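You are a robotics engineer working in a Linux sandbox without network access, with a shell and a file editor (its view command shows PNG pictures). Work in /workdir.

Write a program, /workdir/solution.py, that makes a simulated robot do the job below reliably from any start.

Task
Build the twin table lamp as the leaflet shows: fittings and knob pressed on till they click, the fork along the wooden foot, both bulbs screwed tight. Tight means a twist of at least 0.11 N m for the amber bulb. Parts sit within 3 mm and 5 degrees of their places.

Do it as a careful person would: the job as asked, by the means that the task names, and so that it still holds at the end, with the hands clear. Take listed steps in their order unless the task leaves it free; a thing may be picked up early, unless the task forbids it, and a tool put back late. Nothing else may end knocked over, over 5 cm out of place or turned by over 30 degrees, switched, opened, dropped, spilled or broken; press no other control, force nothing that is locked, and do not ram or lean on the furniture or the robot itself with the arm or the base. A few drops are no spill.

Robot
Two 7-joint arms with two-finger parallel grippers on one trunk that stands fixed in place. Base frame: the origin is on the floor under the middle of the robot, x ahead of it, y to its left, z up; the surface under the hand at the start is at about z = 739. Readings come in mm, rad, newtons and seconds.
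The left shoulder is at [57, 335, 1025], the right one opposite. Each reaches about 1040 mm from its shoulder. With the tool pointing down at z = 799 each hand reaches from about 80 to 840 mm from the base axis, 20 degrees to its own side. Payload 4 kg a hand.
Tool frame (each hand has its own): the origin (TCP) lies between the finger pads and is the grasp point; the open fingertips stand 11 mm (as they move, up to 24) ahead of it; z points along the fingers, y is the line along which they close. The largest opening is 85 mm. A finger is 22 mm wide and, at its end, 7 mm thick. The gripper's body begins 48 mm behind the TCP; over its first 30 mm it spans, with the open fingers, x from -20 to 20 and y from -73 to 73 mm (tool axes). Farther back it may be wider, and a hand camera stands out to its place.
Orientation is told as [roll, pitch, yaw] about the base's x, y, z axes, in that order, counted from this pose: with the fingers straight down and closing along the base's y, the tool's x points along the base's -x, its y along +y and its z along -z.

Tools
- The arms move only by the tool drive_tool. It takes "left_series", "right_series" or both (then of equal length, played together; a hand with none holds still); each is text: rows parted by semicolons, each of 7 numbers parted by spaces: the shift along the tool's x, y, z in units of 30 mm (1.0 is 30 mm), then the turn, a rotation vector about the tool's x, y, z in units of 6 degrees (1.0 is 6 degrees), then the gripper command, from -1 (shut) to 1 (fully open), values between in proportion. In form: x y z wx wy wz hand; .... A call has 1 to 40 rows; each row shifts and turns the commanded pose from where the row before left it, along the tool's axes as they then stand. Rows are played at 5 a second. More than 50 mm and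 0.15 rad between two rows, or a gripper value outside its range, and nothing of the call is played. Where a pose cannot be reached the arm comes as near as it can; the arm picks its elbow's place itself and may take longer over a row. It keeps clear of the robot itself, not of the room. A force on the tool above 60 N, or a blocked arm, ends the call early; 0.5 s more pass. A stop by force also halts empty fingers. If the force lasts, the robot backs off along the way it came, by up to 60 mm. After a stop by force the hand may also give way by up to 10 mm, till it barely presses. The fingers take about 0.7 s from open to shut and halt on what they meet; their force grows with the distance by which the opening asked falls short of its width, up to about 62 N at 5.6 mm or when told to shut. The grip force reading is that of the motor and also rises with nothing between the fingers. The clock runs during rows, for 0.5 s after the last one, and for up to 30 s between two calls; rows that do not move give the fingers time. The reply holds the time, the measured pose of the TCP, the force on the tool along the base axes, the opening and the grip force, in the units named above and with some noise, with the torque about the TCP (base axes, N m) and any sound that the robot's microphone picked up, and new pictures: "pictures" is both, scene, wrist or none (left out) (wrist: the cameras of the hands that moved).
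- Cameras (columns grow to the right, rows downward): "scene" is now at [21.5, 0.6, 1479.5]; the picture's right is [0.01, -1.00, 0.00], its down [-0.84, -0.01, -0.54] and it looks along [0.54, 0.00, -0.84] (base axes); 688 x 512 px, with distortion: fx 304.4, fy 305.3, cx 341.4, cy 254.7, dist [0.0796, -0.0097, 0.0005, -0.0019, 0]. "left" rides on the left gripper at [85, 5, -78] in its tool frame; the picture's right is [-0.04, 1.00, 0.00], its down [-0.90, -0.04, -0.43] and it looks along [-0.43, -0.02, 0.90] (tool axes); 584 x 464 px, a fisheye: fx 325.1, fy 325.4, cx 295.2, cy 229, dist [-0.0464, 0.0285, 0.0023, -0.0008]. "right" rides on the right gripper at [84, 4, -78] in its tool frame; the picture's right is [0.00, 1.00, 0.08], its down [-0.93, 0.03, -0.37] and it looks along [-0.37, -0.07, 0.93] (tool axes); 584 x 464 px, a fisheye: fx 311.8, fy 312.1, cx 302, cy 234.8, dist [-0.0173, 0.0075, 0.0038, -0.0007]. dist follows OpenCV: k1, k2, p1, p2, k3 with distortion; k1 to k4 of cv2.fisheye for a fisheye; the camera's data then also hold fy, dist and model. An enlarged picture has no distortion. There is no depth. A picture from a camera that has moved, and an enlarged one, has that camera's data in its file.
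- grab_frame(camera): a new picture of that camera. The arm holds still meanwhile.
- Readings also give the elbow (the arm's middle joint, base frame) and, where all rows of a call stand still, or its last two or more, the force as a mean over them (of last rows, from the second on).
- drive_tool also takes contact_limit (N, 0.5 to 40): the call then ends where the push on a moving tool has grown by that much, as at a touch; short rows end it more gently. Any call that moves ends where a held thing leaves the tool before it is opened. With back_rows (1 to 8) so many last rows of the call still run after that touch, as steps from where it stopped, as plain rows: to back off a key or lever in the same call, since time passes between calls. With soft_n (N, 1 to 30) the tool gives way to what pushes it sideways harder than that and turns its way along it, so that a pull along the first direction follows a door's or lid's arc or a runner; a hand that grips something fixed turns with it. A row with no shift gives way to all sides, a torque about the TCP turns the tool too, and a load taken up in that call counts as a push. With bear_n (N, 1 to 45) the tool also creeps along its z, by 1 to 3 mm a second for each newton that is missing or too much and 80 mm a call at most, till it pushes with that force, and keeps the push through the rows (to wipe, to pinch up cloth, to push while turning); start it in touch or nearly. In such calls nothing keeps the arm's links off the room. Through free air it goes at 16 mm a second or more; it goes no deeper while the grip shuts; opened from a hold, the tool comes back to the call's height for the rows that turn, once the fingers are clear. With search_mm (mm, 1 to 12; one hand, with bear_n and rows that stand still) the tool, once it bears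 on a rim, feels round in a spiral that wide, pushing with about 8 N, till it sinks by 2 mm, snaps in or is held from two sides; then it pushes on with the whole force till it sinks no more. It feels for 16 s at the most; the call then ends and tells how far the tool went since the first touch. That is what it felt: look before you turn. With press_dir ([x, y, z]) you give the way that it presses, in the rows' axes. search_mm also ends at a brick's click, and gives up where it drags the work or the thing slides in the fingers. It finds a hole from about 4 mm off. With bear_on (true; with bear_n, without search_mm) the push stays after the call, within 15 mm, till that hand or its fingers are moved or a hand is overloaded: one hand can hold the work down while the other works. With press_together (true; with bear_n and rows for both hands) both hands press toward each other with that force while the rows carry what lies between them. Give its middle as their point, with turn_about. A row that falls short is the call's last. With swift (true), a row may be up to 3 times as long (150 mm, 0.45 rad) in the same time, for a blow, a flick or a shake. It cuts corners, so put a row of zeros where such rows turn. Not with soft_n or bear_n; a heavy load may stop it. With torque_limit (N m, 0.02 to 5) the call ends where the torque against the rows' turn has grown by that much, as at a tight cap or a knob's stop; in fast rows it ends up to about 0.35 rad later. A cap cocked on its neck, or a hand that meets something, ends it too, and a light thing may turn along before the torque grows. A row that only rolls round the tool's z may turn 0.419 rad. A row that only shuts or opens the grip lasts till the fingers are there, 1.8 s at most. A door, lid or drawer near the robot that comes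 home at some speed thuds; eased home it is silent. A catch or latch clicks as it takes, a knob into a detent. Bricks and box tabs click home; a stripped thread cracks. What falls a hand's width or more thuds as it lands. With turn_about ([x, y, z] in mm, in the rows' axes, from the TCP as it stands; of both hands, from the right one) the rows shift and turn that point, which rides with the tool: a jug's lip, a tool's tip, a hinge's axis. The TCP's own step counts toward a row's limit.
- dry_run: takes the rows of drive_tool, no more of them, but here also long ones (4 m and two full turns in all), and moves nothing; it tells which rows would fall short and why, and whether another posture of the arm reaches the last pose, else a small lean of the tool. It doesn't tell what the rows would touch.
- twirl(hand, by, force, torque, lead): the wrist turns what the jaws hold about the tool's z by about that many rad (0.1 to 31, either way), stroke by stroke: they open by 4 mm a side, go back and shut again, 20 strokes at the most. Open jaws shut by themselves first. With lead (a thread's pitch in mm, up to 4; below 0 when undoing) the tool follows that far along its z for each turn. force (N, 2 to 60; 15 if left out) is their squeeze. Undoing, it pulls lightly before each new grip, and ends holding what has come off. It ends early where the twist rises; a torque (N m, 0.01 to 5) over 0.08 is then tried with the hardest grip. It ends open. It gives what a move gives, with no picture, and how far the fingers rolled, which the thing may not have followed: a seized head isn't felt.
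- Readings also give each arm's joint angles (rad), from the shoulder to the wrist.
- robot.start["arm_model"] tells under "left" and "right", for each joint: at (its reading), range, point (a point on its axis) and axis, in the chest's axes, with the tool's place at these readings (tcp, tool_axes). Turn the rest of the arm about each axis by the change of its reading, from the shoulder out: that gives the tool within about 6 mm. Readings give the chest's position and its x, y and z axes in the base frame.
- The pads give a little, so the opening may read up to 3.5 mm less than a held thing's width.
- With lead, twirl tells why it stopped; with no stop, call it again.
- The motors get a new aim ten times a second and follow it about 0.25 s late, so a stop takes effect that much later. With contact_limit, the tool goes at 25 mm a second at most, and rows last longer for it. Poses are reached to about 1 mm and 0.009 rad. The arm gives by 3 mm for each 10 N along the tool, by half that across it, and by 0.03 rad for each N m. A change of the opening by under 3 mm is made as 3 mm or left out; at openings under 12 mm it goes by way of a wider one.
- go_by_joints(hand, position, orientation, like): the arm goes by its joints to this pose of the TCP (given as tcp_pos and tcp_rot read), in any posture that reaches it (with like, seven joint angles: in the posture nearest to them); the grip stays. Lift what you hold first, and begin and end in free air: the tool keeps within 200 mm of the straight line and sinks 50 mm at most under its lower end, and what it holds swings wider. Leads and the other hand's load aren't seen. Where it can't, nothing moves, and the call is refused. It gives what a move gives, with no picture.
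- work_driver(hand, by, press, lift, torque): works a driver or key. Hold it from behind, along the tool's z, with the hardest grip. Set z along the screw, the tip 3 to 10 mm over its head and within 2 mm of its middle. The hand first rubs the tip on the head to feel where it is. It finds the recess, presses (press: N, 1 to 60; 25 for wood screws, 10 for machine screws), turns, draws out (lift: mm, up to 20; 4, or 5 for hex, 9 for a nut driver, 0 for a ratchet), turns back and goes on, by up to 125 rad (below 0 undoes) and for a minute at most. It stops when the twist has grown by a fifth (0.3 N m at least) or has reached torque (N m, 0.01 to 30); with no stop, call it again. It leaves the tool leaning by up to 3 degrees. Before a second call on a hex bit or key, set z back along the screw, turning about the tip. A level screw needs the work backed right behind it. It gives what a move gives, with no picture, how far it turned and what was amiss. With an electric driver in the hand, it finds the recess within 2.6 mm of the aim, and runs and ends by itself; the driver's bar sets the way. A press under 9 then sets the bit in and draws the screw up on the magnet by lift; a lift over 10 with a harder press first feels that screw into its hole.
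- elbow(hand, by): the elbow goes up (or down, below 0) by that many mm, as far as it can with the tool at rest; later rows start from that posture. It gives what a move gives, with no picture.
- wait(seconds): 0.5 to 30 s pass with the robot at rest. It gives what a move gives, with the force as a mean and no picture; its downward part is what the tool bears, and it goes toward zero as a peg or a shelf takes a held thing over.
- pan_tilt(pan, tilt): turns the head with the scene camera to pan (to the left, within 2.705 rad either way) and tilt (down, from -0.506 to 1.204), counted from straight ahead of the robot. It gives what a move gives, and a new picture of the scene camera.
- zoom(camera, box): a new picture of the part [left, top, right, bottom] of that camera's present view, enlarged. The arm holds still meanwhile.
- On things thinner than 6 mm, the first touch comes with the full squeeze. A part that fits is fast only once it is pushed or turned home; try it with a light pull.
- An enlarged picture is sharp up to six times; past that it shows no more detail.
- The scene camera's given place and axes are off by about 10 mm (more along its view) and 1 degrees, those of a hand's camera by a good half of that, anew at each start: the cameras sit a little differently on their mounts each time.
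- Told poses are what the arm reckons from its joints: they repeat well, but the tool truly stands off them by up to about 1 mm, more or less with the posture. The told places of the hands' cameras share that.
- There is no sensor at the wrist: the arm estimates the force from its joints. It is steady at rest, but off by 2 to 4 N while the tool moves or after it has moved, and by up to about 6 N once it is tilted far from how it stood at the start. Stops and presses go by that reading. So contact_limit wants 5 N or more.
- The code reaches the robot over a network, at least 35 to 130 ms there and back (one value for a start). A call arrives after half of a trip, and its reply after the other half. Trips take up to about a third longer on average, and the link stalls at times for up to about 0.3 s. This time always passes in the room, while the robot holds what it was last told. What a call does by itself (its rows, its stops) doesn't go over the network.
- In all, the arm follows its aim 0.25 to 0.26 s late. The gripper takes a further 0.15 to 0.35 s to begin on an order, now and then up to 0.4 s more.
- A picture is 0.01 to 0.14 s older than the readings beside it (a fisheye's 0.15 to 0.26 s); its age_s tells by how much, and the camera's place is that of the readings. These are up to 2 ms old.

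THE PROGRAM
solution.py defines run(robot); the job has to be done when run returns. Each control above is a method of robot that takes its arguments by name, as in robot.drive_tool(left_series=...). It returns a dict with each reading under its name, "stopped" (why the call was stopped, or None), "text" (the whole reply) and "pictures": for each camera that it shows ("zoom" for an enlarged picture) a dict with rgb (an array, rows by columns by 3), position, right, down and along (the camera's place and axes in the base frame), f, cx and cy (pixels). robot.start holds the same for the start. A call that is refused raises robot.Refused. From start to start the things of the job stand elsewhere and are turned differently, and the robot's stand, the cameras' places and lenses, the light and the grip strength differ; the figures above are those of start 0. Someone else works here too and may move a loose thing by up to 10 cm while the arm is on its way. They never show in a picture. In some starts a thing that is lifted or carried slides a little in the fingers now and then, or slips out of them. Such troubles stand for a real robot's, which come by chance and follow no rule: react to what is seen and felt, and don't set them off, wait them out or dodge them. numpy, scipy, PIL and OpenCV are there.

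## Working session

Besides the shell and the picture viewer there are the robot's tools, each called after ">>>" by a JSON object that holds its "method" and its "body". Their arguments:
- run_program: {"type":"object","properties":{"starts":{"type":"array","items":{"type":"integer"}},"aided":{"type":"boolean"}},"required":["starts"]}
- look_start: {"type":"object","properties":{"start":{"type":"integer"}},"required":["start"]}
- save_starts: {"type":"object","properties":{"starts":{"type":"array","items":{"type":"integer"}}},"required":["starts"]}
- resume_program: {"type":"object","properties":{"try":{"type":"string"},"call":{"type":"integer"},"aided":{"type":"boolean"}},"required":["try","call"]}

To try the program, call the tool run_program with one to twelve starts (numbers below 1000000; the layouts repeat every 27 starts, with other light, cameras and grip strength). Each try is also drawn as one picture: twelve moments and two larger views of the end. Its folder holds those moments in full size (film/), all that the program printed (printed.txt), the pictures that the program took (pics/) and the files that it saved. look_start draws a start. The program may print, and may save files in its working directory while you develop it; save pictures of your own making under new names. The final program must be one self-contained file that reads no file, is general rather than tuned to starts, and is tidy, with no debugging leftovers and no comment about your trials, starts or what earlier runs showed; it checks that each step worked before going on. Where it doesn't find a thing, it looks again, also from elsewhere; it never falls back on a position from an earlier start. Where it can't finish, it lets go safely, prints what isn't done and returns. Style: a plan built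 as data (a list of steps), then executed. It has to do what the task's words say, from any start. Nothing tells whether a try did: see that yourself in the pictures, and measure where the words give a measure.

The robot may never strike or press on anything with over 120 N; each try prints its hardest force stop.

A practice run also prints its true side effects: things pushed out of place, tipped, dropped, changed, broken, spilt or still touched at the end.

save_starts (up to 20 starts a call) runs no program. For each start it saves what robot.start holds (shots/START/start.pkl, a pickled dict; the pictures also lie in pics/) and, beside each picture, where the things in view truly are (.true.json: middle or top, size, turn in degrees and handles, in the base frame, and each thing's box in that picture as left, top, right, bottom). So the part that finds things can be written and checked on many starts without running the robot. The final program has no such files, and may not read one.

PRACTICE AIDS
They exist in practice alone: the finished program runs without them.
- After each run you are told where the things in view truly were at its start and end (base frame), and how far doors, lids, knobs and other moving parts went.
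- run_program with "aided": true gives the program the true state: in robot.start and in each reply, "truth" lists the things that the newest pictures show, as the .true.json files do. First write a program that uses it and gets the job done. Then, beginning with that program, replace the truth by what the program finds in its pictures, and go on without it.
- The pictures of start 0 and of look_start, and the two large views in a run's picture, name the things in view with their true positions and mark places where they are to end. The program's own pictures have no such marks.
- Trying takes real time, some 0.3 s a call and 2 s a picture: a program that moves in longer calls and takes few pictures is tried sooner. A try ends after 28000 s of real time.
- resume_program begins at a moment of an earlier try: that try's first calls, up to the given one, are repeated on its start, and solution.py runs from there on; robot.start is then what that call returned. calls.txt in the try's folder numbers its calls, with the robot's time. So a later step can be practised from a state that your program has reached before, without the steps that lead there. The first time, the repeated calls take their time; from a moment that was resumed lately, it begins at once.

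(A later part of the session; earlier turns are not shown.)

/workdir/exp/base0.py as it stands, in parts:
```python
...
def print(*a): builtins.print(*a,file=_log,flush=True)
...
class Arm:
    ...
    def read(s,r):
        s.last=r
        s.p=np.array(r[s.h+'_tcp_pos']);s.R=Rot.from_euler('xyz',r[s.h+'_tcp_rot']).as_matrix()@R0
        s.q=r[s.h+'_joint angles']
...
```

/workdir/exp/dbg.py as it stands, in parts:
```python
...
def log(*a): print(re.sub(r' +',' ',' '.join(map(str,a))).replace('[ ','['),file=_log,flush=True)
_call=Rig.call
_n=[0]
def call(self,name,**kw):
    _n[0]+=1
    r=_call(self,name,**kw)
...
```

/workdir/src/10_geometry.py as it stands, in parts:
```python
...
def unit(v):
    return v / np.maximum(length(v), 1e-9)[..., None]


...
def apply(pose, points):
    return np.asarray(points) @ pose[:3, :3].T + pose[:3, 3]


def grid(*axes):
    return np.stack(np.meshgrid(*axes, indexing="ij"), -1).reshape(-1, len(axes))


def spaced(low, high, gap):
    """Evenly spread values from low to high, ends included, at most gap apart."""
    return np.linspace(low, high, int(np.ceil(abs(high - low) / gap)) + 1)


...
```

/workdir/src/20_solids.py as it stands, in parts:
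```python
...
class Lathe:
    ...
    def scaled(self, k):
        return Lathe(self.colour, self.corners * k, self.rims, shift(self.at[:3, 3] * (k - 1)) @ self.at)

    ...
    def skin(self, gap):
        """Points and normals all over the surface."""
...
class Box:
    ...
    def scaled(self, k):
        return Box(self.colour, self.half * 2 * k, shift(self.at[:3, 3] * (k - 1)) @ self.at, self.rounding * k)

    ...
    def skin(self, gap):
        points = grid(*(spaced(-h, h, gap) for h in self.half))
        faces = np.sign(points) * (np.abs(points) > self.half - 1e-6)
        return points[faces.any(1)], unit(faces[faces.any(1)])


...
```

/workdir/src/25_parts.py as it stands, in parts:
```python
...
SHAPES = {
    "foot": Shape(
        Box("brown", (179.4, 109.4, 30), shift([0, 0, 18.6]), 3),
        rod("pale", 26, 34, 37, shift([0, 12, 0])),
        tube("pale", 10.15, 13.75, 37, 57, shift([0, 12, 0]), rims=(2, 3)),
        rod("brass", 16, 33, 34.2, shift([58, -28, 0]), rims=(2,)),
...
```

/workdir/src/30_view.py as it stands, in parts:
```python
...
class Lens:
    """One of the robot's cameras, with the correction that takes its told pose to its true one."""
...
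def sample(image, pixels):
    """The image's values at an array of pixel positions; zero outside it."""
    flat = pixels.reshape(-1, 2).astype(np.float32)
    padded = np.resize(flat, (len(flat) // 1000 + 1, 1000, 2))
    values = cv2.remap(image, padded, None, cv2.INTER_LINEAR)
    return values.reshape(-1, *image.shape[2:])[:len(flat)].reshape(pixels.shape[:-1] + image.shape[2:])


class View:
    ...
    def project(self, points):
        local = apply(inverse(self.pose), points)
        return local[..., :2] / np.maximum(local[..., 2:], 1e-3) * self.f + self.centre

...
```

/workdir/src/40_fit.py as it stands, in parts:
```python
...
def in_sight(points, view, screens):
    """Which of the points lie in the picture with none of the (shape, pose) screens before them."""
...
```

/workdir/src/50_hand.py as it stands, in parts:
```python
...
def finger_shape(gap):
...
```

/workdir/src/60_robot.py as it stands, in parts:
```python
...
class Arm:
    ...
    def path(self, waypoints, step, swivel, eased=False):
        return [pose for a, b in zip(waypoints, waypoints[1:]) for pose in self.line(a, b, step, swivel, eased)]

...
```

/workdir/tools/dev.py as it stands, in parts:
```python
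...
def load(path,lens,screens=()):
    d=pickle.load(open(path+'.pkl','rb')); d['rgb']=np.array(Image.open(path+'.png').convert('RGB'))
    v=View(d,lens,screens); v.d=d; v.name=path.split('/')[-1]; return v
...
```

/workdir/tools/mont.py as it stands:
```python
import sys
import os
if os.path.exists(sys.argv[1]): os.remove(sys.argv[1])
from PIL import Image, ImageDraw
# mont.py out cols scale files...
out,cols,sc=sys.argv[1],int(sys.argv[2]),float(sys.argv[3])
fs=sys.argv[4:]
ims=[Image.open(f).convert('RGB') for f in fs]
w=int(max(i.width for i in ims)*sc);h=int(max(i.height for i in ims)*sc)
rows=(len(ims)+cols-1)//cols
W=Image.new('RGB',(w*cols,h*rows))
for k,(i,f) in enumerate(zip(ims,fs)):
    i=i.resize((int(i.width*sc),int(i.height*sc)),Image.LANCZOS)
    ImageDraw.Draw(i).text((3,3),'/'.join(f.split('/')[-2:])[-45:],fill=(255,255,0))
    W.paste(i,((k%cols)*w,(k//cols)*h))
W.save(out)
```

```bash
cd /workdir && python tools/mont.py /tmp/m.png 3 0.85 runs/028_start83/v015.png runs/028_start83/v028.png runs/028_start83/v458.png runs/028_start83/v559.png runs/028_start83/v127.png runs/028_start56/v200.png; cat tools/dev.py
```

```text
import glob,pickle,sys,os,time
import numpy as np
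from PIL import Image
np.set_printoptions(precision=2,suppress=True,linewidth=200)
for f in sorted(glob.glob('/workdir/src/*.py')): exec(compile(open(f).read(),f,'exec'))
def load(path,lens,screens=()):
    d=pickle.load(open(path+'.pkl','rb')); d['rgb']=np.array(Image.open(path+'.png').convert('RGB'))
    v=View(d,lens,screens); v.d=d; v.name=path.split('/')[-1]; return v
def overlay(v,items,k=1,crop=None):
    im=cv2.resize(v.rgb,None,fx=k,fy=k,interpolation=cv2.INTER_CUBIC)
    for i,(s,T) in enumerate(items):
        p=seen_outline(s,T,v,items[:i]+items[i+1:])[0]
        for u in (v.project(p)+.5)*k-.5: cv2.circle(im,(int(u[0]*16),int(u[1]*16)),14,(255,0,255),-1,cv2.LINE_AA,4)
    return im
def mont(ims,cols,size=None,out='/tmp/m.png'):
    if size: ims=[cv2.resize(i,None,fx=size/max(i.shape[:2]),fy=size/max(i.shape[:2]),interpolation=cv2.INTER_AREA) for i in ims]
    h=max(i.shape[0] for i in ims);w=max(i.shape[1] for i in ims)
    W=np.zeros((h*((len(ims)+cols-1)//cols),w*cols,3),np.uint8)
    for k,i in enumerate(ims): W[k//cols*h:k//cols*h+i.shape[0],k%cols*w:k%cols*w+i.shape[1]]=i
    Image.fromarray(W).save(out)
def rect(v,o,ax,ay,xr,yr,k,step=5):
    xs=np.arange(xr[0],xr[1],1/k);ys=np.arange(yr[1],yr[0],-1/k)
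    P=o+xs[None,:,None]*np.array(ax)+ys[:,None,None]*np.array(ay)
    im=sample(v.rgb,v.project(P)).copy(); im=(255*(im/255.)**.6).astype(np.uint8); g=im.copy()
    for x in range(int(np.ceil(xr[0]/step))*step,int(xr[1]),step):
        u=int(round((x-xr[0])*k));cv2.line(g,(u,0),(u,9999),(0,0,255),1)
        if x%(2*step)==0: [cv2.putText(q,str(x),(u-8,12),0,.4,(255,0,0),1) for q in (im,g)]
    for y in range(int(np.ceil(yr[0]/step))*step,int(yr[1]),step):
        u=int(round((yr[1]-y)*k));cv2.line(g,(0,u),(9999,u),(0,0,255),1)
        if y%(2*step)==0: [cv2.putText(q,str(y),(0,u+4),0,.4,(255,0,0),1) for q in (im,g)]
    return cv2.addWeighted(im,.7,g,.3,0)
if os.path.exists('/tmp/m.png'): os.remove('/tmp/m.png')
def survey_data(k,run='013'):
    d=f'/workdir/runs/{run}_start{k}';L={'left':Lens(),'right':Lens()};V=[]
    for f in sorted(glob.glob(d+'/v*.pkl')):
        p=pickle.load(open(f,'rb'));V.append(load(f[:-4],L[p['camera']],[(finger_shape(round(p['gap'])),p['tool'])]))
    T=pickle.load(open(d+'/truth.pkl','rb')) if os.path.exists(d+'/truth.pkl') else None
    return V,L,T
KIND={'wooden lamp foot':'foot','drilled pipe shade':'shade','black dimmer knob':'knob','white stem pipe':'stem','grey pipe fork':'fork','red end cap':'cap','black lamp holder':'holder','amber bulb':'bulb'}
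STARTS=[0,1,2,3,31,5,6,7,8,9,10,11]
def calibrated(k):
    V,L,T=survey_data(k);foot,s,L['left'].fix,L['right'].fix=pickle.load(open('/workdir/exp/cal.pkl','rb'))[k]
    return V,T,foot,s
def tinted(k):
    V,T,foot,s=calibrated(k)
    G=grid(spaced(280,760,15),spaced(-450,450,15),[foot[2,3]])
    for L in {v.lens for v in V}:
        L.table_tint=np.median(np.vstack([sample(v.tint,v.project(G[in_sight(G,v,[])])) for v in V if v.lens is L]),0)[:2]
    return V,T,foot,{n:v.scaled(s) for n,v in SHAPES.items()}
```

View /tmp/m.png

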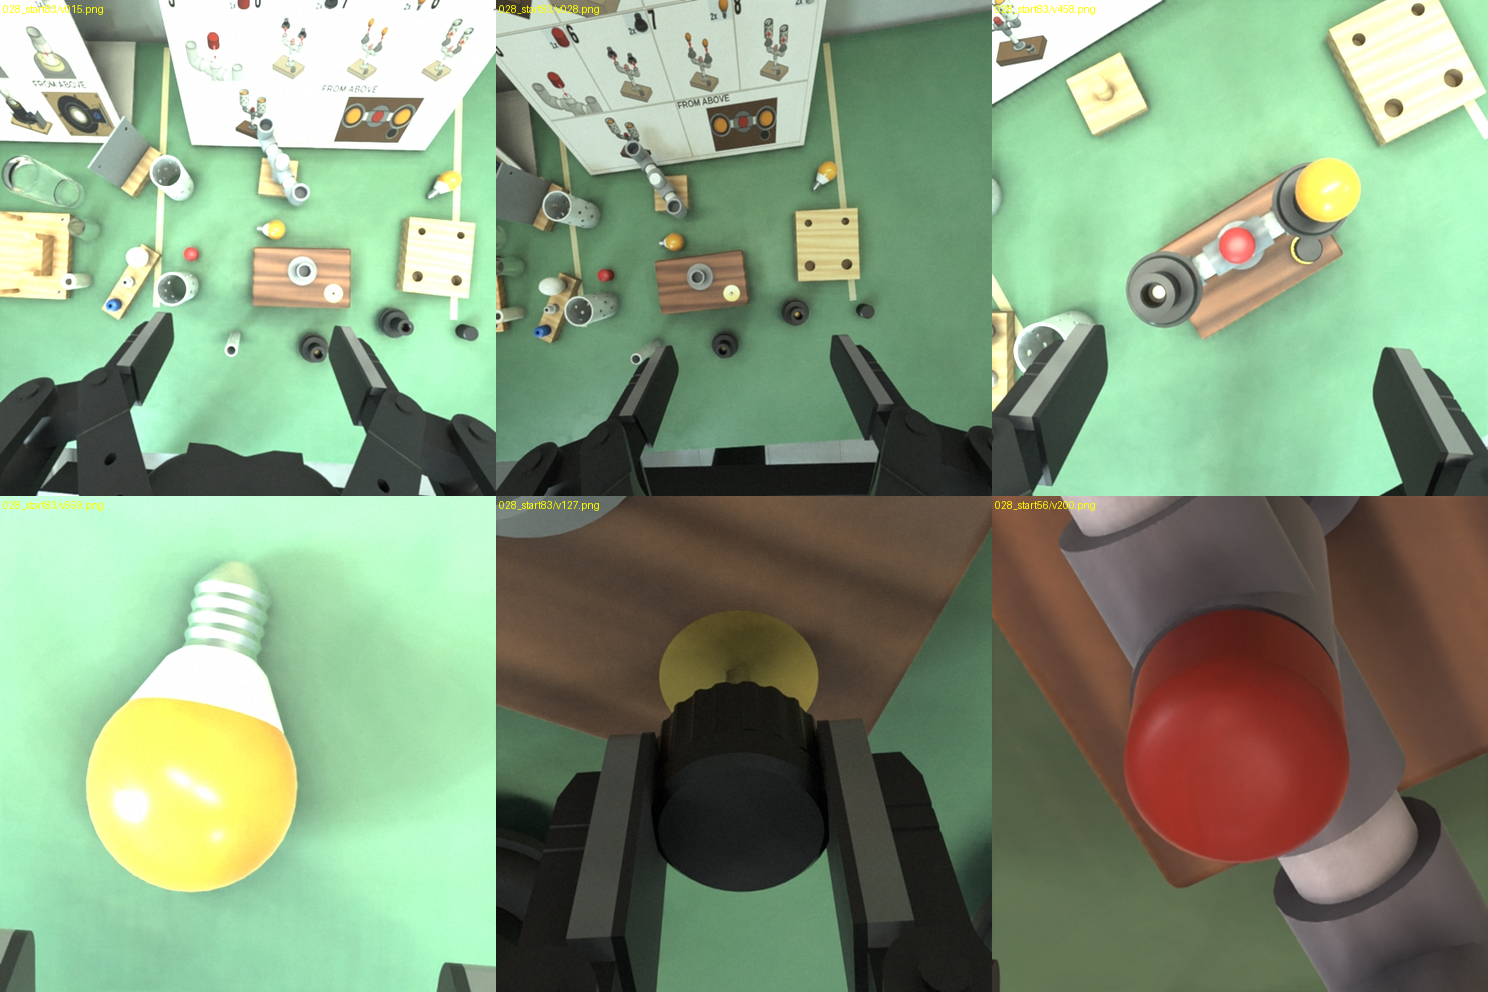

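```bash
cd /workdir && df -h . | tail -1; ls -d runs/*/ | wc -l; cat > exp/col.py <<'EOF'
exec(open('/workdir/tools/dev.py').read())
import collections
OUT={}
for run in sorted(glob.glob('runs/0[12][0-9]_*')):
    if not os.path.exists(run+'/fits.pkl') or not glob.glob(run+'/bench*.pkl') or not glob.glob(run+'/v*.png') or run<'runs/019': continue
    scale,F=pickle.load(open(run+'/fits.pkl','rb'));b=pickle.load(open(sorted(glob.glob(run+'/bench*.pkl'))[0],'rb'))
    def ld(n):
        L=Lens();v=load(f'{run}/v{n:03d}',L);L.fix=v.d['head'][0] if v.d['camera']=='scene' else v.d['fix'];v.screens=[(finger_shape(round(v.d['gap'])),v.d['tool'])];return v
    G=grid(spaced(280,760,15),spaced(-450,450,15),[b['table']]);S=collections.defaultdict(list)
    try:
        for n in b['views'][::2]:
            v=ld(n);S[v.d['camera'],'table'].append(sample(cv2.GaussianBlur(v.rgb,(0,0),1),v.project(G[in_sight(G,v,())])))
        for who,kind,vs,g,pose,m in F:
            if who in('sight','sight_load','sight_seat','leave_in_seat') and kind in SHAPES and m>.34 or who=='spot_foot' and not S['scene','brown']:
                v=ld(vs[-1]);sh=SHAPES[kind].scaled(scale);p,nn,c=sh.skin(4 if sh.radius<50 else 7);p,nn=apply(pose,p),nn@pose[:3,:3].T
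                s=(nn*unit(v.eye-p)).sum(1)>.3;s[s]=in_sight(p[s],v,[(sh,pose)]);im=cv2.GaussianBlur(v.rgb,(0,0),1)
                if who=='spot_foot': S['scene','table'].append(sample(im,v.project(G[in_sight(G,v,())])))
                for col in set(c[s]): S[v.d['camera'],str(col)].append(sample(im,v.project(p[s&(c==col)])))
    except FileNotFoundError: continue
    OUT[run[5:]]={k:np.vstack(v) for k,v in S.items() if v}
pickle.dump(OUT,open('exp/col.pkl','wb'));print(list(OUT))
EOF
OMP_NUM_THREADS=1 python exp/col.py
```

```text
/dev/vda        252G  8.0G   74G  10% /
73bash: 10006 Killed                     OMP_NUM_THREADS=1 python exp/col.py
```

```bash
cd /workdir && free -m; ps aux --sort=-rss | head -5 | cut -c1-150; sed -i 's/S\[v.d\[.camera.\],str(col)\].append(sample(im,v.project(p\[s&(c==col)\])))/S[v.d["camera"],str(col)].append(sample(im,v.project(p[s\&(c==col)])).copy())/; s/sh=SHAPES\[kind\].scaled(scale)/sh=SH[kind]/; s/^    def ld(n):/    SH={k:v.scaled(scale) for k,v in SHAPES.items()}\n    def ld(n):/' exp/col.py; grep -n "lru_cache" src/20_solids.py; (ulimit -v 3000000; OMP_NUM_THREADS=1 python exp/col.py)
```

```text
               total        used        free      shared  buff/cache   available
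Mem:            3984         252        3826          13          58        3731
Swap:              0           0           0
USER       PID %CPU %MEM    VSZ   RSS TTY      STAT START   TIME COMMAND
root         1  0.4  0.3  66188 14044 ?        S<Ll 07:42   2:06 /process_api --firecracker-init --addr 0.0.0.0:2024 --max-ws-buffer-size 32768 --bloc
agent    10026  0.0  0.1   7112  4236 ?        R    15:29   0:00 ps aux --sort=-rss
agent      451  0.0  0.0   6292  3784 ?        Ss   07:42   0:00 bash /dev/fd/3
31:    @lru_cache(maxsize=None)
131:    @lru_cache(maxsize=None)
['019_start27', '019_start28', '019_start29', '019_start30', '019_start33', '019_start36', '020_start29', '020_start30', '020_start32', '020_start33', '020_start35', '020_start36', '023_start34', '023_start37', '023_start38', '023_start54', '023_start58', '023_start60', '024_start34', '024_start55', '024_start56', '024_start60', '024_start63', '025_start34', '028_start34', '028_start56', '028_start83', '028_start84', '028_start86', '028_start89']
```

```bash
cd /workdir && cat > exp/col2.py <<'EOF'
import pickle,numpy as np
np.set_printoptions(precision=2,suppress=True,linewidth=220)
D=pickle.load(open('/workdir/exp/col.pkl','rb'))
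def tint(c):
    r,g,b=np.log(c.astype(float)+12).T;return np.c_[r-g,b-g,(r+g+b)/3]
seen=set();rows=[]
for run,S in list(D.items())[::-1]:
    k=run.split('start')[1]
    if k in seen: continue
    seen.add(k)
    for cam in ('left','right','scene'):
        if (cam,'table') not in S: continue
        t=np.median(tint(S[cam,'table']),0);s=f'{k}{cam[0]} {np.median(S[cam,"table"],0).astype(int)} {t[2]:.2f}'
        for c in ('pale','black','amber','brown'):
            s+=f' |{c[:2]} '+(' '.join(f'{v:5.2f}' for v in np.median(tint(S[cam,c]),0)-t) if (cam,c) in S else ' '*17)
        rows.append((t[2],s))
for _,s in sorted(rows): print(s)
EOF
python exp/col2.py; python - <<'EOF'
# exposure spread over the saved starts
import pickle,numpy as np,glob
print(sorted(glob.glob('/workdir/shots/*')))
EOF
```

```text
37r [ 91 102  80] 4.63 |pa  0.17  0.19 -0.08 |bl  0.17  0.19 -0.81 |am  0.56 -0.58 -0.27 |br  0.39  0.06 -0.22
37l [ 99 108  85] 4.69 |pa  0.14  0.18 -0.19 |bl  0.17  0.17 -0.58 |am  0.58 -0.63 -0.18 |br  0.40  0.07 -0.20
56r [102 112  80] 4.70 |pa  0.19  0.22 -0.31 |bl  0.20  0.24 -0.85 |am  0.63 -0.46 -0.11 |br  0.44  0.05 -0.24
29r [ 99 118  88] 4.73 |pa  0.18  0.17  0.01 |bl  0.17  0.20 -0.90 |am  0.54 -0.66 -0.17 |br  0.41  0.00 -0.15
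56s [103 119  87] 4.74 |pa  0.23  0.28  0.03 |bl                   |am                   |br  0.50  0.01 -0.15
56l [104 119  87] 4.74 |pa  0.21  0.25  0.04 |bl  0.21  0.25 -0.86 |am  0.65 -0.47 -0.18 |br  0.45  0.07 -0.14
60r [ 91 123  99] 4.75 |pa  0.22  0.11 -0.00 |bl  0.23  0.12 -1.02 |am  0.64 -0.69 -0.21 |br  0.47 -0.04 -0.16
60s [ 90 124 103] 4.75 |pa  0.23 -0.01 -0.11 |bl                   |am                   |br  0.52 -0.07 -0.11
60l [ 90 124 101] 4.75 |pa  0.21  0.12 -0.30 |bl  0.24  0.09 -0.46 |am                   |br  0.48 -0.04 -0.19
58r [ 99 118  97] 4.75 |pa  0.19  0.12 -0.08 |bl  0.19  0.13 -0.96 |am  0.54 -0.58 -0.31 |br  0.43 -0.07 -0.31
27l [ 91 128  98] 4.76 |pa  0.24  0.15 -0.19 |bl  0.25  0.16 -0.99 |am                   |br  0.49  0.05 -0.30
30l [ 99 121 100] 4.77 |pa  0.18  0.12 -0.43 |bl  0.19  0.13 -0.82 |am  0.60 -0.59 -0.39 |br  0.43 -0.02 -0.29
89s [108 121 102] 4.80 |pa  0.17  0.10 -0.25 |bl                   |am                   |br  0.42 -0.17 -0.28
27r [ 97 134 102] 4.80 |pa  0.24  0.13 -0.28 |bl  0.27  0.15 -0.93 |am  0.64 -0.60 -0.40 |br  0.48  0.04 -0.26
29l [107 129  96] 4.81 |pa  0.16  0.19 -0.10 |bl  0.18  0.19 -0.76 |am  0.54 -0.71 -0.05 |br                  
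54r [108 135  98] 4.83 |pa  0.17  0.15 -0.31 |bl  0.21  0.19 -1.09 |am  0.59 -0.53 -0.55 |br  0.42  0.04 -0.35
58l [110 129 104] 4.84 |pa  0.18  0.10 -0.34 |bl  0.22  0.08 -0.39 |am                   |br  0.43 -0.06 -0.23
36r [107 134 105] 4.84 |pa  0.24  0.14 -0.12 |bl  0.23  0.15 -1.03 |am  0.57 -0.77 -0.47 |br                  
83s [105 143 103] 4.84 |pa  0.24  0.22  0.01 |bl                   |am                   |br  0.55 -0.00 -0.19
32l [107 137 107] 4.85 |pa  0.20  0.21 -0.22 |bl  0.22  0.21 -0.74 |am  0.64 -0.62 -0.30 |br  0.49  0.02 -0.24
35r [114 130 106] 4.85 |pa  0.17  0.15 -0.45 |bl  0.19  0.16 -0.95 |am  0.53 -0.41 -0.55 |br                  
89r [115 127 107] 4.85 |pa  0.15  0.07 -0.14 |bl  0.14  0.09 -0.95 |am  0.49 -0.52 -0.39 |br                  
28l [106 134 111] 4.86 |pa  0.20  0.10 -0.23 |bl  0.22  0.09 -0.71 |am                   |br  0.46 -0.11 -0.18
83r [105 144 109] 4.87 |pa  0.22  0.16 -0.01 |bl  0.24  0.18 -0.97 |am  0.59 -0.48 -0.20 |br  0.50  0.03 -0.20
38r [109 148 103] 4.87 |pa  0.24  0.18 -0.28 |bl  0.26  0.22 -1.03 |am  0.66 -0.61 -0.50 |br  0.52 -0.01 -0.24
89l [116 130 111] 4.87 |pa  0.14  0.09 -0.28 |bl  0.17  0.07 -0.79 |am  0.52 -0.56 -0.37 |br  0.39 -0.11 -0.26
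35l [114 138 116] 4.90 |pa  0.18  0.16 -0.21 |bl  0.19  0.16 -0.85 |am  0.55 -0.44 -0.32 |br  0.41  0.01 -0.30
38l [107 155 114] 4.91 |pa  0.24  0.24 -0.16 |bl  0.27  0.23 -0.72 |am                   |br                  
34l [114 146 115] 4.91 |pa  0.24  0.15 -0.36 |bl  0.25  0.16 -0.82 |am  0.58 -0.69 -0.56 |br  0.47 -0.03 -0.46
33r [116 144 116] 4.92 |pa  0.17  0.17 -0.26 |bl  0.20  0.19 -1.05 |am  0.62 -0.40 -0.46 |br  0.41  0.06 -0.20
32r [116 147 116] 4.92 |pa  0.22  0.24 -0.11 |bl  0.21  0.22 -1.04 |am  0.62 -0.60 -0.31 |br                  
63r [107 146 126] 4.92 |pa  0.19  0.16 -0.08 |bl  0.18  0.19 -1.16 |am  0.57 -0.69 -0.40 |br                  
30r [130 142 111] 4.93 |pa  0.20  0.12 -0.03 |bl  0.20  0.15 -0.97 |am  0.62 -0.56 -0.32 |br                  
36l [125 148 112] 4.94 |pa  0.22  0.14 -0.26 |bl  0.25  0.13 -0.82 |am  0.59 -0.71 -0.71 |br  0.47 -0.06 -0.28
28r [117 147 122] 4.94 |pa  0.21  0.07 -0.06 |bl  0.22  0.12 -1.04 |am  0.59 -0.78 -0.44 |br  0.46 -0.13 -0.31
33l [122 146 117] 4.94 |pa  0.17  0.18 -0.40 |bl  0.24  0.15 -0.29 |am                   |br  0.43  0.07 -0.23
84r [125 151 112] 4.94 |pa  0.16  0.18 -0.02 |bl  0.16  0.21 -0.98 |am  0.55 -0.43 -0.31 |br                  
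34s [116 152 121] 4.95 |pa  0.26  0.20 -0.21 |bl                   |am                   |br  0.49 -0.08 -0.39
84s [126 153 112] 4.95 |pa  0.18  0.21 -0.13 |bl                   |am                   |br  0.46  0.01 -0.30
86l [120 149 120] 4.95 |pa  0.20  0.15 -0.24 |bl  0.23  0.15 -0.96 |am  0.57 -0.75 -0.62 |br  0.48 -0.03 -0.34
63l [124 149 117] 4.95 |pa  0.17  0.18 -0.35 |bl  0.20  0.15 -0.76 |am                   |br  0.40 -0.02 -0.38
86r [117 151 123] 4.96 |pa  0.20  0.13 -0.42 |bl  0.22  0.14 -1.04 |am  0.58 -0.80 -0.42 |br                  
86s [119 153 125] 4.97 |pa  0.23  0.18 -0.26 |bl                   |am                   |br  0.48 -0.08 -0.33
84l [129 155 116] 4.97 |pa  0.16  0.17 -0.32 |bl  0.17  0.18 -0.95 |am  0.54 -0.48 -0.17 |br  0.40  0.06 -0.27
34r [114 159 131] 4.98 |pa  0.24  0.17 -0.31 |bl  0.25  0.17 -1.08 |am  0.58 -0.72 -0.45 |br                  
55s [143 159 127] 5.04 |pa  0.21  0.18 -0.39 |bl                   |am                   |br  0.49 -0.09 -0.35
63s [141 165 130] 5.06 |pa  0.19  0.22 -0.21 |bl                   |am                   |br  0.44 -0.08 -0.43
54l [136 174 129] 5.06 |pa  0.17  0.18 -0.33 |bl  0.19  0.19 -1.10 |am                   |br  0.43  0.04 -0.33
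55r [144 164 132] 5.06 |pa  0.19  0.11 -0.26 |bl  0.17  0.16 -1.21 |am  0.52 -0.70 -0.52 |br                  
55l [168 182 145] 5.17 |pa  0.17  0.14 -0.46 |bl  0.18  0.13 -0.97 |am                   |br  0.46 -0.02 -0.35
83l [159 223 171] 5.27 |pa  0.24  0.20  0.04 |bl  0.23  0.19 -0.86 |am  0.38 -0.45  0.02 |br  0.47  0.07 -0.20
['/workdir/shots/0', '/workdir/shots/1', '/workdir/shots/10', '/workdir/shots/11', '/workdir/shots/2', '/workdir/shots/3', '/workdir/shots/4', '/workdir/shots/5', '/workdir/shots/6', '/workdir/shots/7', '/workdir/shots/8', '/workdir/shots/9']
```

>>> {"method": "save_starts", "body": {"starts": [108,109,110,111,112,113,114,115,116,117,118,119,135,136,137,138,139,140,141,142]}}

```text
shots/108: start.pkl, pics/000_scene.true.json, pics/000_right.true.json, pics/000_left.true.json
shots/109: start.pkl, pics/000_scene.true.json, pics/000_right.true.json, pics/000_left.true.json
shots/110: start.pkl, pics/000_scene.true.json, pics/000_right.true.json, pics/000_left.true.json
shots/111: start.pkl, pics/000_scene.true.json, pics/000_right.true.json, pics/000_left.true.json
shots/112: start.pkl, pics/000_scene.true.json, pics/000_right.true.json, pics/000_left.true.json
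shots/113: start.pkl, pics/000_scene.true.json, pics/000_right.true.json, pics/000_left.true.json
shots/114: start.pkl, pics/000_scene.true.json, pics/000_right.true.json, pics/000_left.true.json
shots/115: start.pkl, pics/000_scene.true.json, pics/000_right.true.json, pics/000_left.true.json
shots/116: start.pkl, pics/000_scene.true.json, pics/000_right.true.json, pics/000_left.true.json
shots/117: start.pkl, pics/000_scene.true.json, pics/000_right.true.json, pics/000_left.true.json
shots/118: start.pkl, pics/000_scene.true.json, pics/000_right.true.json, pics/000_left.true.json
shots/119: start.pkl, pics/000_scene.true.json, pics/000_right.true.json, pics/000_left.true.json
shots/135: start.pkl, pics/000_scene.true.json, pics/000_right.true.json, pics/000_left.true.json
shots/136: start.pkl, pics/000_scene.true.json, pics/000_right.true.json, pics/000_left.true.json
shots/137: start.pkl, pics/000_scene.true.json, pics/000_right.true.json, pics/000_left.true.json
shots/138: start.pkl, pics/000_scene.true.json, pics/000_right.true.json, pics/000_left.true.json
shots/139: start.pkl, pics/000_scene.true.json, pics/000_right.true.json, pics/000_left.true.json
shots/140: start.pkl, pics/000_scene.true.json, pics/000_right.true.json, pics/000_left.true.json
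shots/141: start.pkl, pics/000_scene.true.json, pics/000_right.true.json, pics/000_left.true.json
shots/142: start.pkl, pics/000_scene.true.json, pics/000_right.true.json, pics/000_left.true.json
```

>>> {"method": "save_starts", "body": {"starts": [143,144,145,146,162,163,164,165,166,167,168,169,170,171,172,173,189,190,191,192]}}

```text
shots/143: start.pkl, pics/000_scene.true.json, pics/000_right.true.json, pics/000_left.true.json
shots/144: start.pkl, pics/000_scene.true.json, pics/000_right.true.json, pics/000_left.true.json
shots/145: start.pkl, pics/000_scene.true.json, pics/000_right.true.json, pics/000_left.true.json
shots/146: start.pkl, pics/000_scene.true.json, pics/000_right.true.json, pics/000_left.true.json
shots/162: start.pkl, pics/000_scene.true.json, pics/000_right.true.json, pics/000_left.true.json
shots/163: start.pkl, pics/000_scene.true.json, pics/000_right.true.json, pics/000_left.true.json
shots/164: start.pkl, pics/000_scene.true.json, pics/000_right.true.json, pics/000_left.true.json
shots/165: start.pkl, pics/000_scene.true.json, pics/000_right.true.json, pics/000_left.true.json
shots/166: start.pkl, pics/000_scene.true.json, pics/000_right.true.json, pics/000_left.true.json
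shots/167: start.pkl, pics/000_scene.true.json, pics/000_right.true.json, pics/000_left.true.json
shots/168: start.pkl, pics/000_scene.true.json, pics/000_right.true.json, pics/000_left.true.json
shots/169: start.pkl, pics/000_scene.true.json, pics/000_right.true.json, pics/000_left.true.json
shots/170: start.pkl, pics/000_scene.true.json, pics/000_right.true.json, pics/000_left.true.json
shots/171: start.pkl, pics/000_scene.true.json, pics/000_right.true.json, pics/000_left.true.json
shots/172: start.pkl, pics/000_scene.true.json, pics/000_right.true.json, pics/000_left.true.json
shots/173: start.pkl, pics/000_scene.true.json, pics/000_right.true.json, pics/000_left.true.json
shots/189: start.pkl, pics/000_scene.true.json, pics/000_right.true.json, pics/000_left.true.json
shots/190: start.pkl, pics/000_scene.true.json, pics/000_right.true.json, pics/000_left.true.json
shots/191: start.pkl, pics/000_scene.true.json, pics/000_right.true.json, pics/000_left.true.json
shots/192: start.pkl, pics/000_scene.true.json, pics/000_right.true.json, pics/000_left.true.json
```

>>> {"method": "save_starts", "body": {"starts": [193,194,195,196,197,198,199,200,216,217,218,219,220,221,222,223,224,225,226,227]}}

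```text
shots/193: start.pkl, pics/000_scene.true.json, pics/000_right.true.json, pics/000_left.true.json
shots/194: start.pkl, pics/000_scene.true.json, pics/000_right.true.json, pics/000_left.true.json
shots/195: start.pkl, pics/000_scene.true.json, pics/000_right.true.json, pics/000_left.true.json
shots/196: start.pkl, pics/000_scene.true.json, pics/000_right.true.json, pics/000_left.true.json
shots/197: start.pkl, pics/000_scene.true.json, pics/000_right.true.json, pics/000_left.true.json
shots/198: start.pkl, pics/000_scene.true.json, pics/000_right.true.json, pics/000_left.true.json
shots/199: start.pkl, pics/000_scene.true.json, pics/000_right.true.json, pics/000_left.true.json
shots/200: start.pkl, pics/000_scene.true.json, pics/000_right.true.json, pics/000_left.true.json
shots/216: start.pkl, pics/000_scene.true.json, pics/000_right.true.json, pics/000_left.true.json
shots/217: start.pkl, pics/000_scene.true.json, pics/000_right.true.json, pics/000_left.true.json
shots/218: start.pkl, pics/000_scene.true.json, pics/000_right.true.json, pics/000_left.true.json
shots/219: start.pkl, pics/000_scene.true.json, pics/000_right.true.json, pics/000_left.true.json
shots/220: start.pkl, pics/000_scene.true.json, pics/000_right.true.json, pics/000_left.true.json
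shots/221: start.pkl, pics/000_scene.true.json, pics/000_right.true.json, pics/000_left.true.json
shots/222: start.pkl, pics/000_scene.true.json, pics/000_right.true.json, pics/000_left.true.json
shots/223: start.pkl, pics/000_scene.true.json, pics/000_right.true.json, pics/000_left.true.json
shots/224: start.pkl, pics/000_scene.true.json, pics/000_right.true.json, pics/000_left.true.json
shots/225: start.pkl, pics/000_scene.true.json, pics/000_right.true.json, pics/000_left.true.json
shots/226: start.pkl, pics/000_scene.true.json, pics/000_right.true.json, pics/000_left.true.json
shots/227: start.pkl, pics/000_scene.true.json, pics/000_right.true.json, pics/000_left.true.json
```

```bash
cd /workdir && cat > exp/expo.py <<'EOF'
import pickle,numpy as np,glob,cv2
R=[]
for d in sorted(glob.glob('/workdir/shots/*')):
    s=pickle.load(open(d+'/start.pkl','rb'))
    for c,p in s['pictures'].items():
        im=p['rgb'].astype(np.float32);b=cv2.GaussianBlur(im,(0,0),1.5);L=np.log(b+12)
        m=(L[...,0]-L[...,1]<-.04)&(L[...,2]-L[...,1]<-.08)&(L[...,0]+L[...,2]-2*L[...,1]<-.2)&(b[...,1]>40)
        m=cv2.erode(m.astype(np.uint8),np.ones((9,9)))>0
        if m.sum()<500: print('none',d,c);continue
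        t=np.median(L[m],0);noise=np.std((im-b)[m])/np.median(b[m])
        g=im.mean(2);e1=np.hypot(*np.gradient(g));e2=np.hypot(*np.gradient(cv2.GaussianBlur(g,(0,0),1.5)));k=e2>np.percentile(e2,99)
        R.append((d.split('/')[-1]+c[0],t.mean(),t[0]-t[1],t[2]-t[1],noise*100,np.percentile(e1[k]/e2[k],90)))
for i,n in enumerate(['bright','red','blue','noise','sharp'],1):
    R.sort(key=lambda r:r[i]);print(n,'med %.2f'%R[len(R)//2][i],*[f'{r[0]}:{r[i]:.2f}' for r in R[:7]],'...',*[f'{r[0]}:{r[i]:.2f}' for r in R[-7:]])
EOF
python exp/expo.py
```

```text
none /workdir/shots/10 scene
none /workdir/shots/6 scene
bright med 4.87 116s:4.53 162r:4.55 224s:4.58 142s:4.59 216s:4.61 225s:4.62 199s:4.63 ... 219r:5.11 135r:5.11 200l:5.13 140r:5.14 4r:5.18 108r:5.19 190r:5.23
red med -0.22 198s:-0.39 2s:-0.36 224l:-0.36 165r:-0.35 8s:-0.35 2r:-0.34 219s:-0.34 ... 113r:-0.10 218r:-0.10 194l:-0.10 225s:-0.09 140r:-0.09 217l:-0.09 194s:-0.06
blue med -0.21 173r:-0.40 165s:-0.40 141r:-0.38 141l:-0.38 169l:-0.37 193r:-0.36 169s:-0.36 ... 164l:-0.10 218l:-0.10 191l:-0.10 112l:-0.10 163r:-0.10 118s:-0.10 6r:-0.09
noise med 1.20 167r:0.54 219r:0.58 220r:0.62 168r:0.62 195r:0.62 166r:0.63 135r:0.64 ... 166s:2.40 118s:2.42 195s:2.46 197l:2.49 2s:2.59 137s:3.03 192s:6.09
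sharp med 2.37 173r:1.62 136r:1.66 0l:1.67 225r:1.68 218r:1.68 162l:1.68 194l:1.69 ... 198s:2.96 8s:3.01 113s:3.01 144s:3.02 192s:3.05 9s:3.05 197l:3.06
```

```bash
cd /workdir && python tools/mont.py /tmp/m.png 4 0.58 shots/162/pics/000_right.png shots/190/pics/000_right.png shots/197/pics/000_left.png shots/173/pics/000_right.png shots/192/pics/000_scene.png shots/10/pics/000_scene.png shots/6/pics/000_scene.png shots/194/pics/000_scene.png shots/218/pics/000_left.png shots/140/pics/000_right.png shots/116/pics/000_scene.png shots/141/pics/000_left.png
```

```text
(no output)
```

View /tmp/m.png

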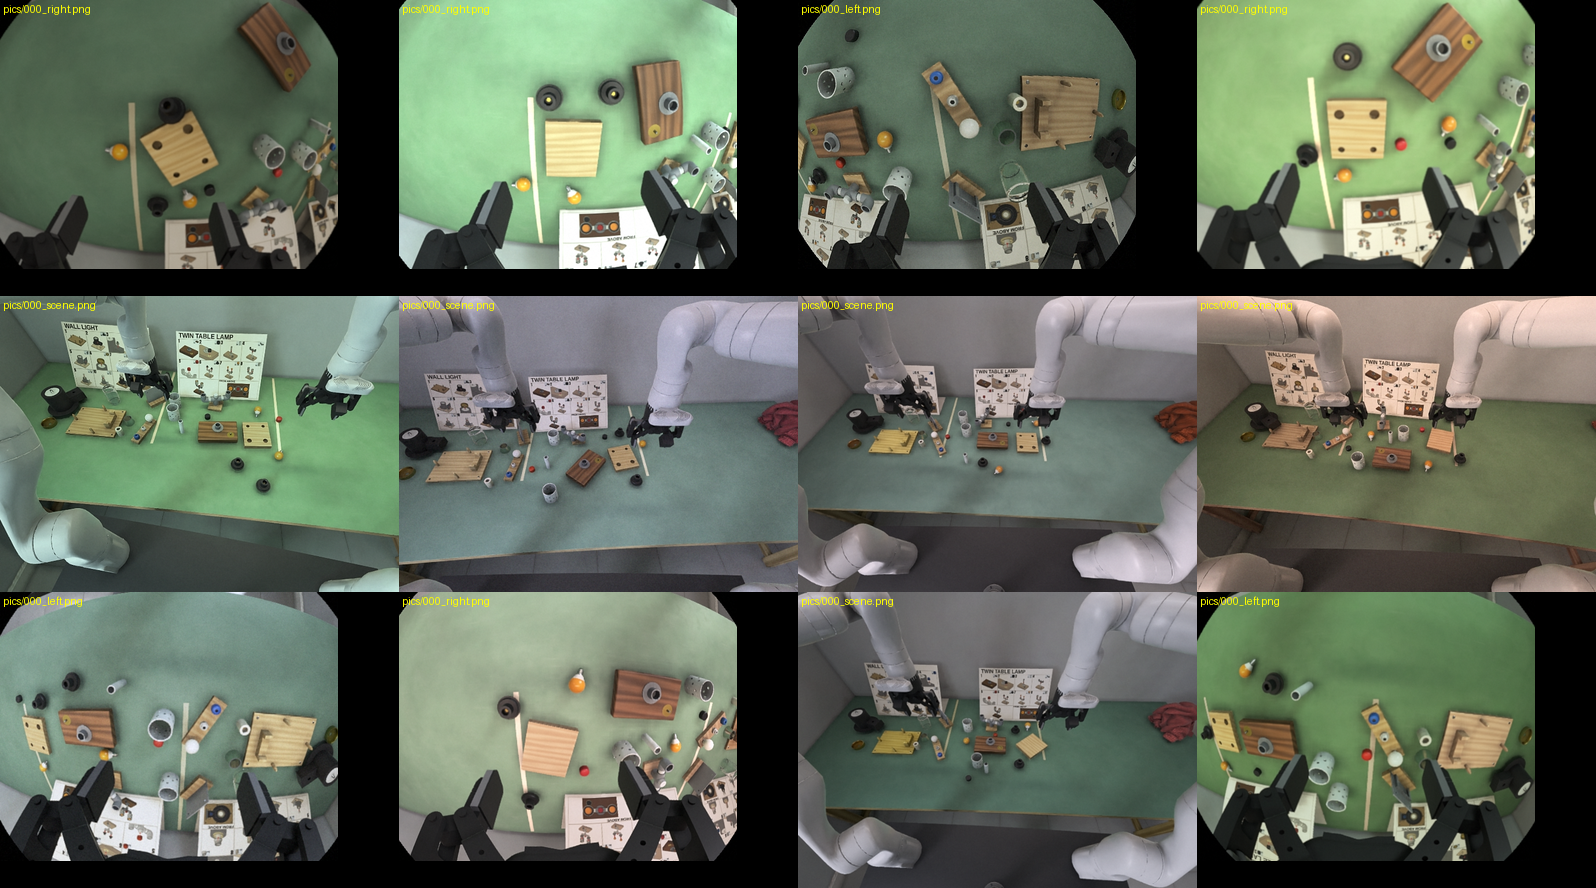

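```bash
cd /workdir && cat > exp/col3.py <<'EOF'
import pickle,numpy as np
np.set_printoptions(precision=2,suppress=True,linewidth=220)
D=pickle.load(open('/workdir/exp/col.pkl','rb'))
def tint(c):
    r,g,b=np.log(c.astype(float)+12).T;return np.c_[r-g,b-g,(r+g+b)/3]
OLD={"pale": [(0.05, 0.35), (0.0, 0.38), (4.2, 9)],"black": [(0.04, 0.38), (-0.05, 0.38), (0, 4.65)],"red": [(0.7, 9), (-0.5, 0.5), (0, 9)],"amber": [(0.38, 0.8), (-9, -0.18), (4.2, 9)],"brass": [(0.1, 0.6), (-9, -0.05), (4.2, 9)],"brown": [(0.32, 0.68), (-0.22, 0.15), (4.1, 5.0)]}
NEW={"pale": [(0.05, 0.35), (-0.02, 0.38), (-0.72, 9)],"black": [(0.04, 0.38), (-0.05, 0.38), (-9, -0.15)],"red": [(0.7, 9), (-0.5, 0.5), (-9, 9)],"amber": [(0.38, 0.8), (-9, -0.18), (-1.1, 9)],"brass": [(0.1, 0.6), (-9, -0.05), (-0.9, 9)],"brown": [(0.3, 0.68), (-0.25, 0.17), (-0.85, 0.22)]}
def like(c,t,col,new):
    T=tint(c)-(t if new else t*[1,1,0]);lo,hi=np.array((NEW if new else OLD)[col]).T
    m=np.minimum(T-lo,hi-T)
    if new: m[:,0]+=0.25*(c[:,0]>245)
    return np.clip(.5+m.min(1)/.05,0,1).mean()
import collections
R=collections.defaultdict(list)
for run,S in D.items():
    for (cam,c),v in S.items():
        if (cam,'table') not in S or len(v)<150: continue
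        t=np.median(tint(S[cam,'table']),0)
        for col in OLD:
            if col==c or (c,col) in(('table','pale'),('table','black'),('black','pale'),('pale','black'),('table','brown'),('table','amber')): R[c,col].append((like(v,t,col,0),like(v,t,col,1),run[-2:]+cam[0]))
for k,v in sorted(R.items()):
    a=np.array([x[:2] for x in v]);w=np.argsort(a[:,1]);print(k,'old',np.percentile(a[:,0],[0,10,50,90,100]),'new',np.percentile(a[:,1],[0,10,50,90,100]),[v[i][2] for i in (w[:3] if k[0]==k[1] else w[-3:])])
EOF
python exp/col3.py; grep -n "table_tint\|\.tint" -r src exp/res.py exp/dbg.py exp/det1.py tools/*.py | cut -c1-110; cat exp/det1.py
```

```text
('amber', 'amber') old [0.43 0.55 0.69 0.8  0.86] new [0.65 0.8  0.85 0.91 0.93] ['35r', '86l', '34l']
('black', 'black') old [0.47 0.69 0.87 0.95 0.99] new [0.49 0.7  0.87 0.95 0.99] ['33l', '58l', '60l']
('black', 'pale') old [0.01 0.06 0.18 0.31 0.65] new [0.02 0.12 0.22 0.36 0.43] ['33l', '58l', '60l']
('brown', 'brown') old [0.24 0.68 0.77 0.85 0.93] new [0.5  0.69 0.8  0.87 0.93] ['83l', '86s', '60s']
('pale', 'black') old [0.07 0.25 0.44 0.58 0.66] new [0.19 0.31 0.52 0.61 0.67] ['30l', '35r', '55l']
('pale', 'pale') old [0.41 0.57 0.74 0.88 0.94] new [0.38 0.62 0.75 0.89 0.96] ['34r', '34l', '34l']
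('red', 'red') old [0.79 0.82 0.89 0.93 0.98] new [0.79 0.82 0.89 0.93 0.98] ['84r', '37l', '63l']
('table', 'amber') old [0.   0.   0.01 0.03 0.05] new [0.   0.   0.01 0.03 0.05] ['89s', '60s', '86s']
('table', 'black') old [0.03 0.06 0.09 0.14 0.17] new [0.05 0.08 0.1  0.14 0.16] ['89r', '29l', '58r']
('table', 'brown') old [0.01 0.06 0.07 0.09 0.11] new [0.06 0.07 0.09 0.12 0.15] ['63s', '34s', '86s']
('table', 'pale') old [0.06 0.08 0.1  0.13 0.21] new [0.08 0.09 0.11 0.14 0.17] ['35r', '32r', '83l']
src/30_view.py:19:        self.table_tint = np.zeros(2)
src/30_view.py:95:        tint = self.tint - np.float32([*self.lens.table_tint, 0])
src/30_view.py:97:            margin = np.minimum(0.03 + 0.2 * length(self.lens.table_tint) - length(tint[...,
src/47_calibrate.py:6:        tints = [sample(view.tint, view.project(points[in_sight(points, view, ())]))
src/47_calibrate.py:8:        lens.table_tint = np.median(np.vstack(tints), 0)[:2]
exp/res.py:12:        v=[v for v in V if v['camera']==a.hand][-1];a.lens.fix,a.lens.table_tint=v['fix'],v['tin
exp/res.py:13:    b.rig.lens.fix,b.rig.lens.table_tint=d['head']
exp/dbg.py:20:        pickle.dump(dict({k:v for k,v in p.items() if k!='rgb'},camera=kw['camera'],tool=A.pose,
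exp/dbg.py:56:    _mc(self,vol);pickle.dump(dict(views=[v.n for v in vol.views],fix=[(v.lens.fix,v.lens.table_
exp/det1.py:7:        L.table_tint=np.median(np.vstack([sample(v.tint,v.project(G[in_sight(G,v,[])])) for v in
tools/dev.py:48:        L.table_tint=np.median(np.vstack([sample(v.tint,v.project(G[in_sight(G,v,[])])) for v 
exec(open('/workdir/tools/dev.py').read())
DEBUG=len(sys.argv)==2
for k in map(int,sys.argv[1:]):
    V,T,foot,s=calibrated(k);t0=time.time();S={n:v.scaled(s) for n,v in SHAPES.items()}
    G=grid(spaced(280,760,15),spaced(-450,450,15),[foot[2,3]])
    for L in {v.lens for v in V}:
        L.table_tint=np.median(np.vstack([sample(v.tint,v.project(G[in_sight(G,v,[])])) for v in V if v.lens is L]),0)[:2]
    vol=Volume(V,foot[2,3]);scr=[];line=[]
    for kind,n in [('foot',1),('fork',1),('shade',2),('holder',2),('bulb',2),('stem',1),('cap',1),('knob',1)]+[(q,-1) for q in list(REST_TILTS)[1:]]:
        for i in range(abs(n)):
            p,m=vol.find(kind,S[kind],scr)
            if n<0: line.append(f'{m:.2f}');continue
            c=apply(p,S[kind].middle);t=min([t for t in T if KIND.get(t['name'])==kind],key=lambda t:length(c-t['centre']))
            e=length(c-t['centre']);dt=abs(np.degrees(angle(p[:3,2],Z))-t['tilt'])
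            line.append(f"{kind[:3]} {m:.2f}/{e:.1f}"+(f' BAD{c}{dt:.0f}' if e>5 or dt>5 else ''));scr.append((S[kind],p))
    print(k,*line,round(time.time()-t0),flush=True)
```

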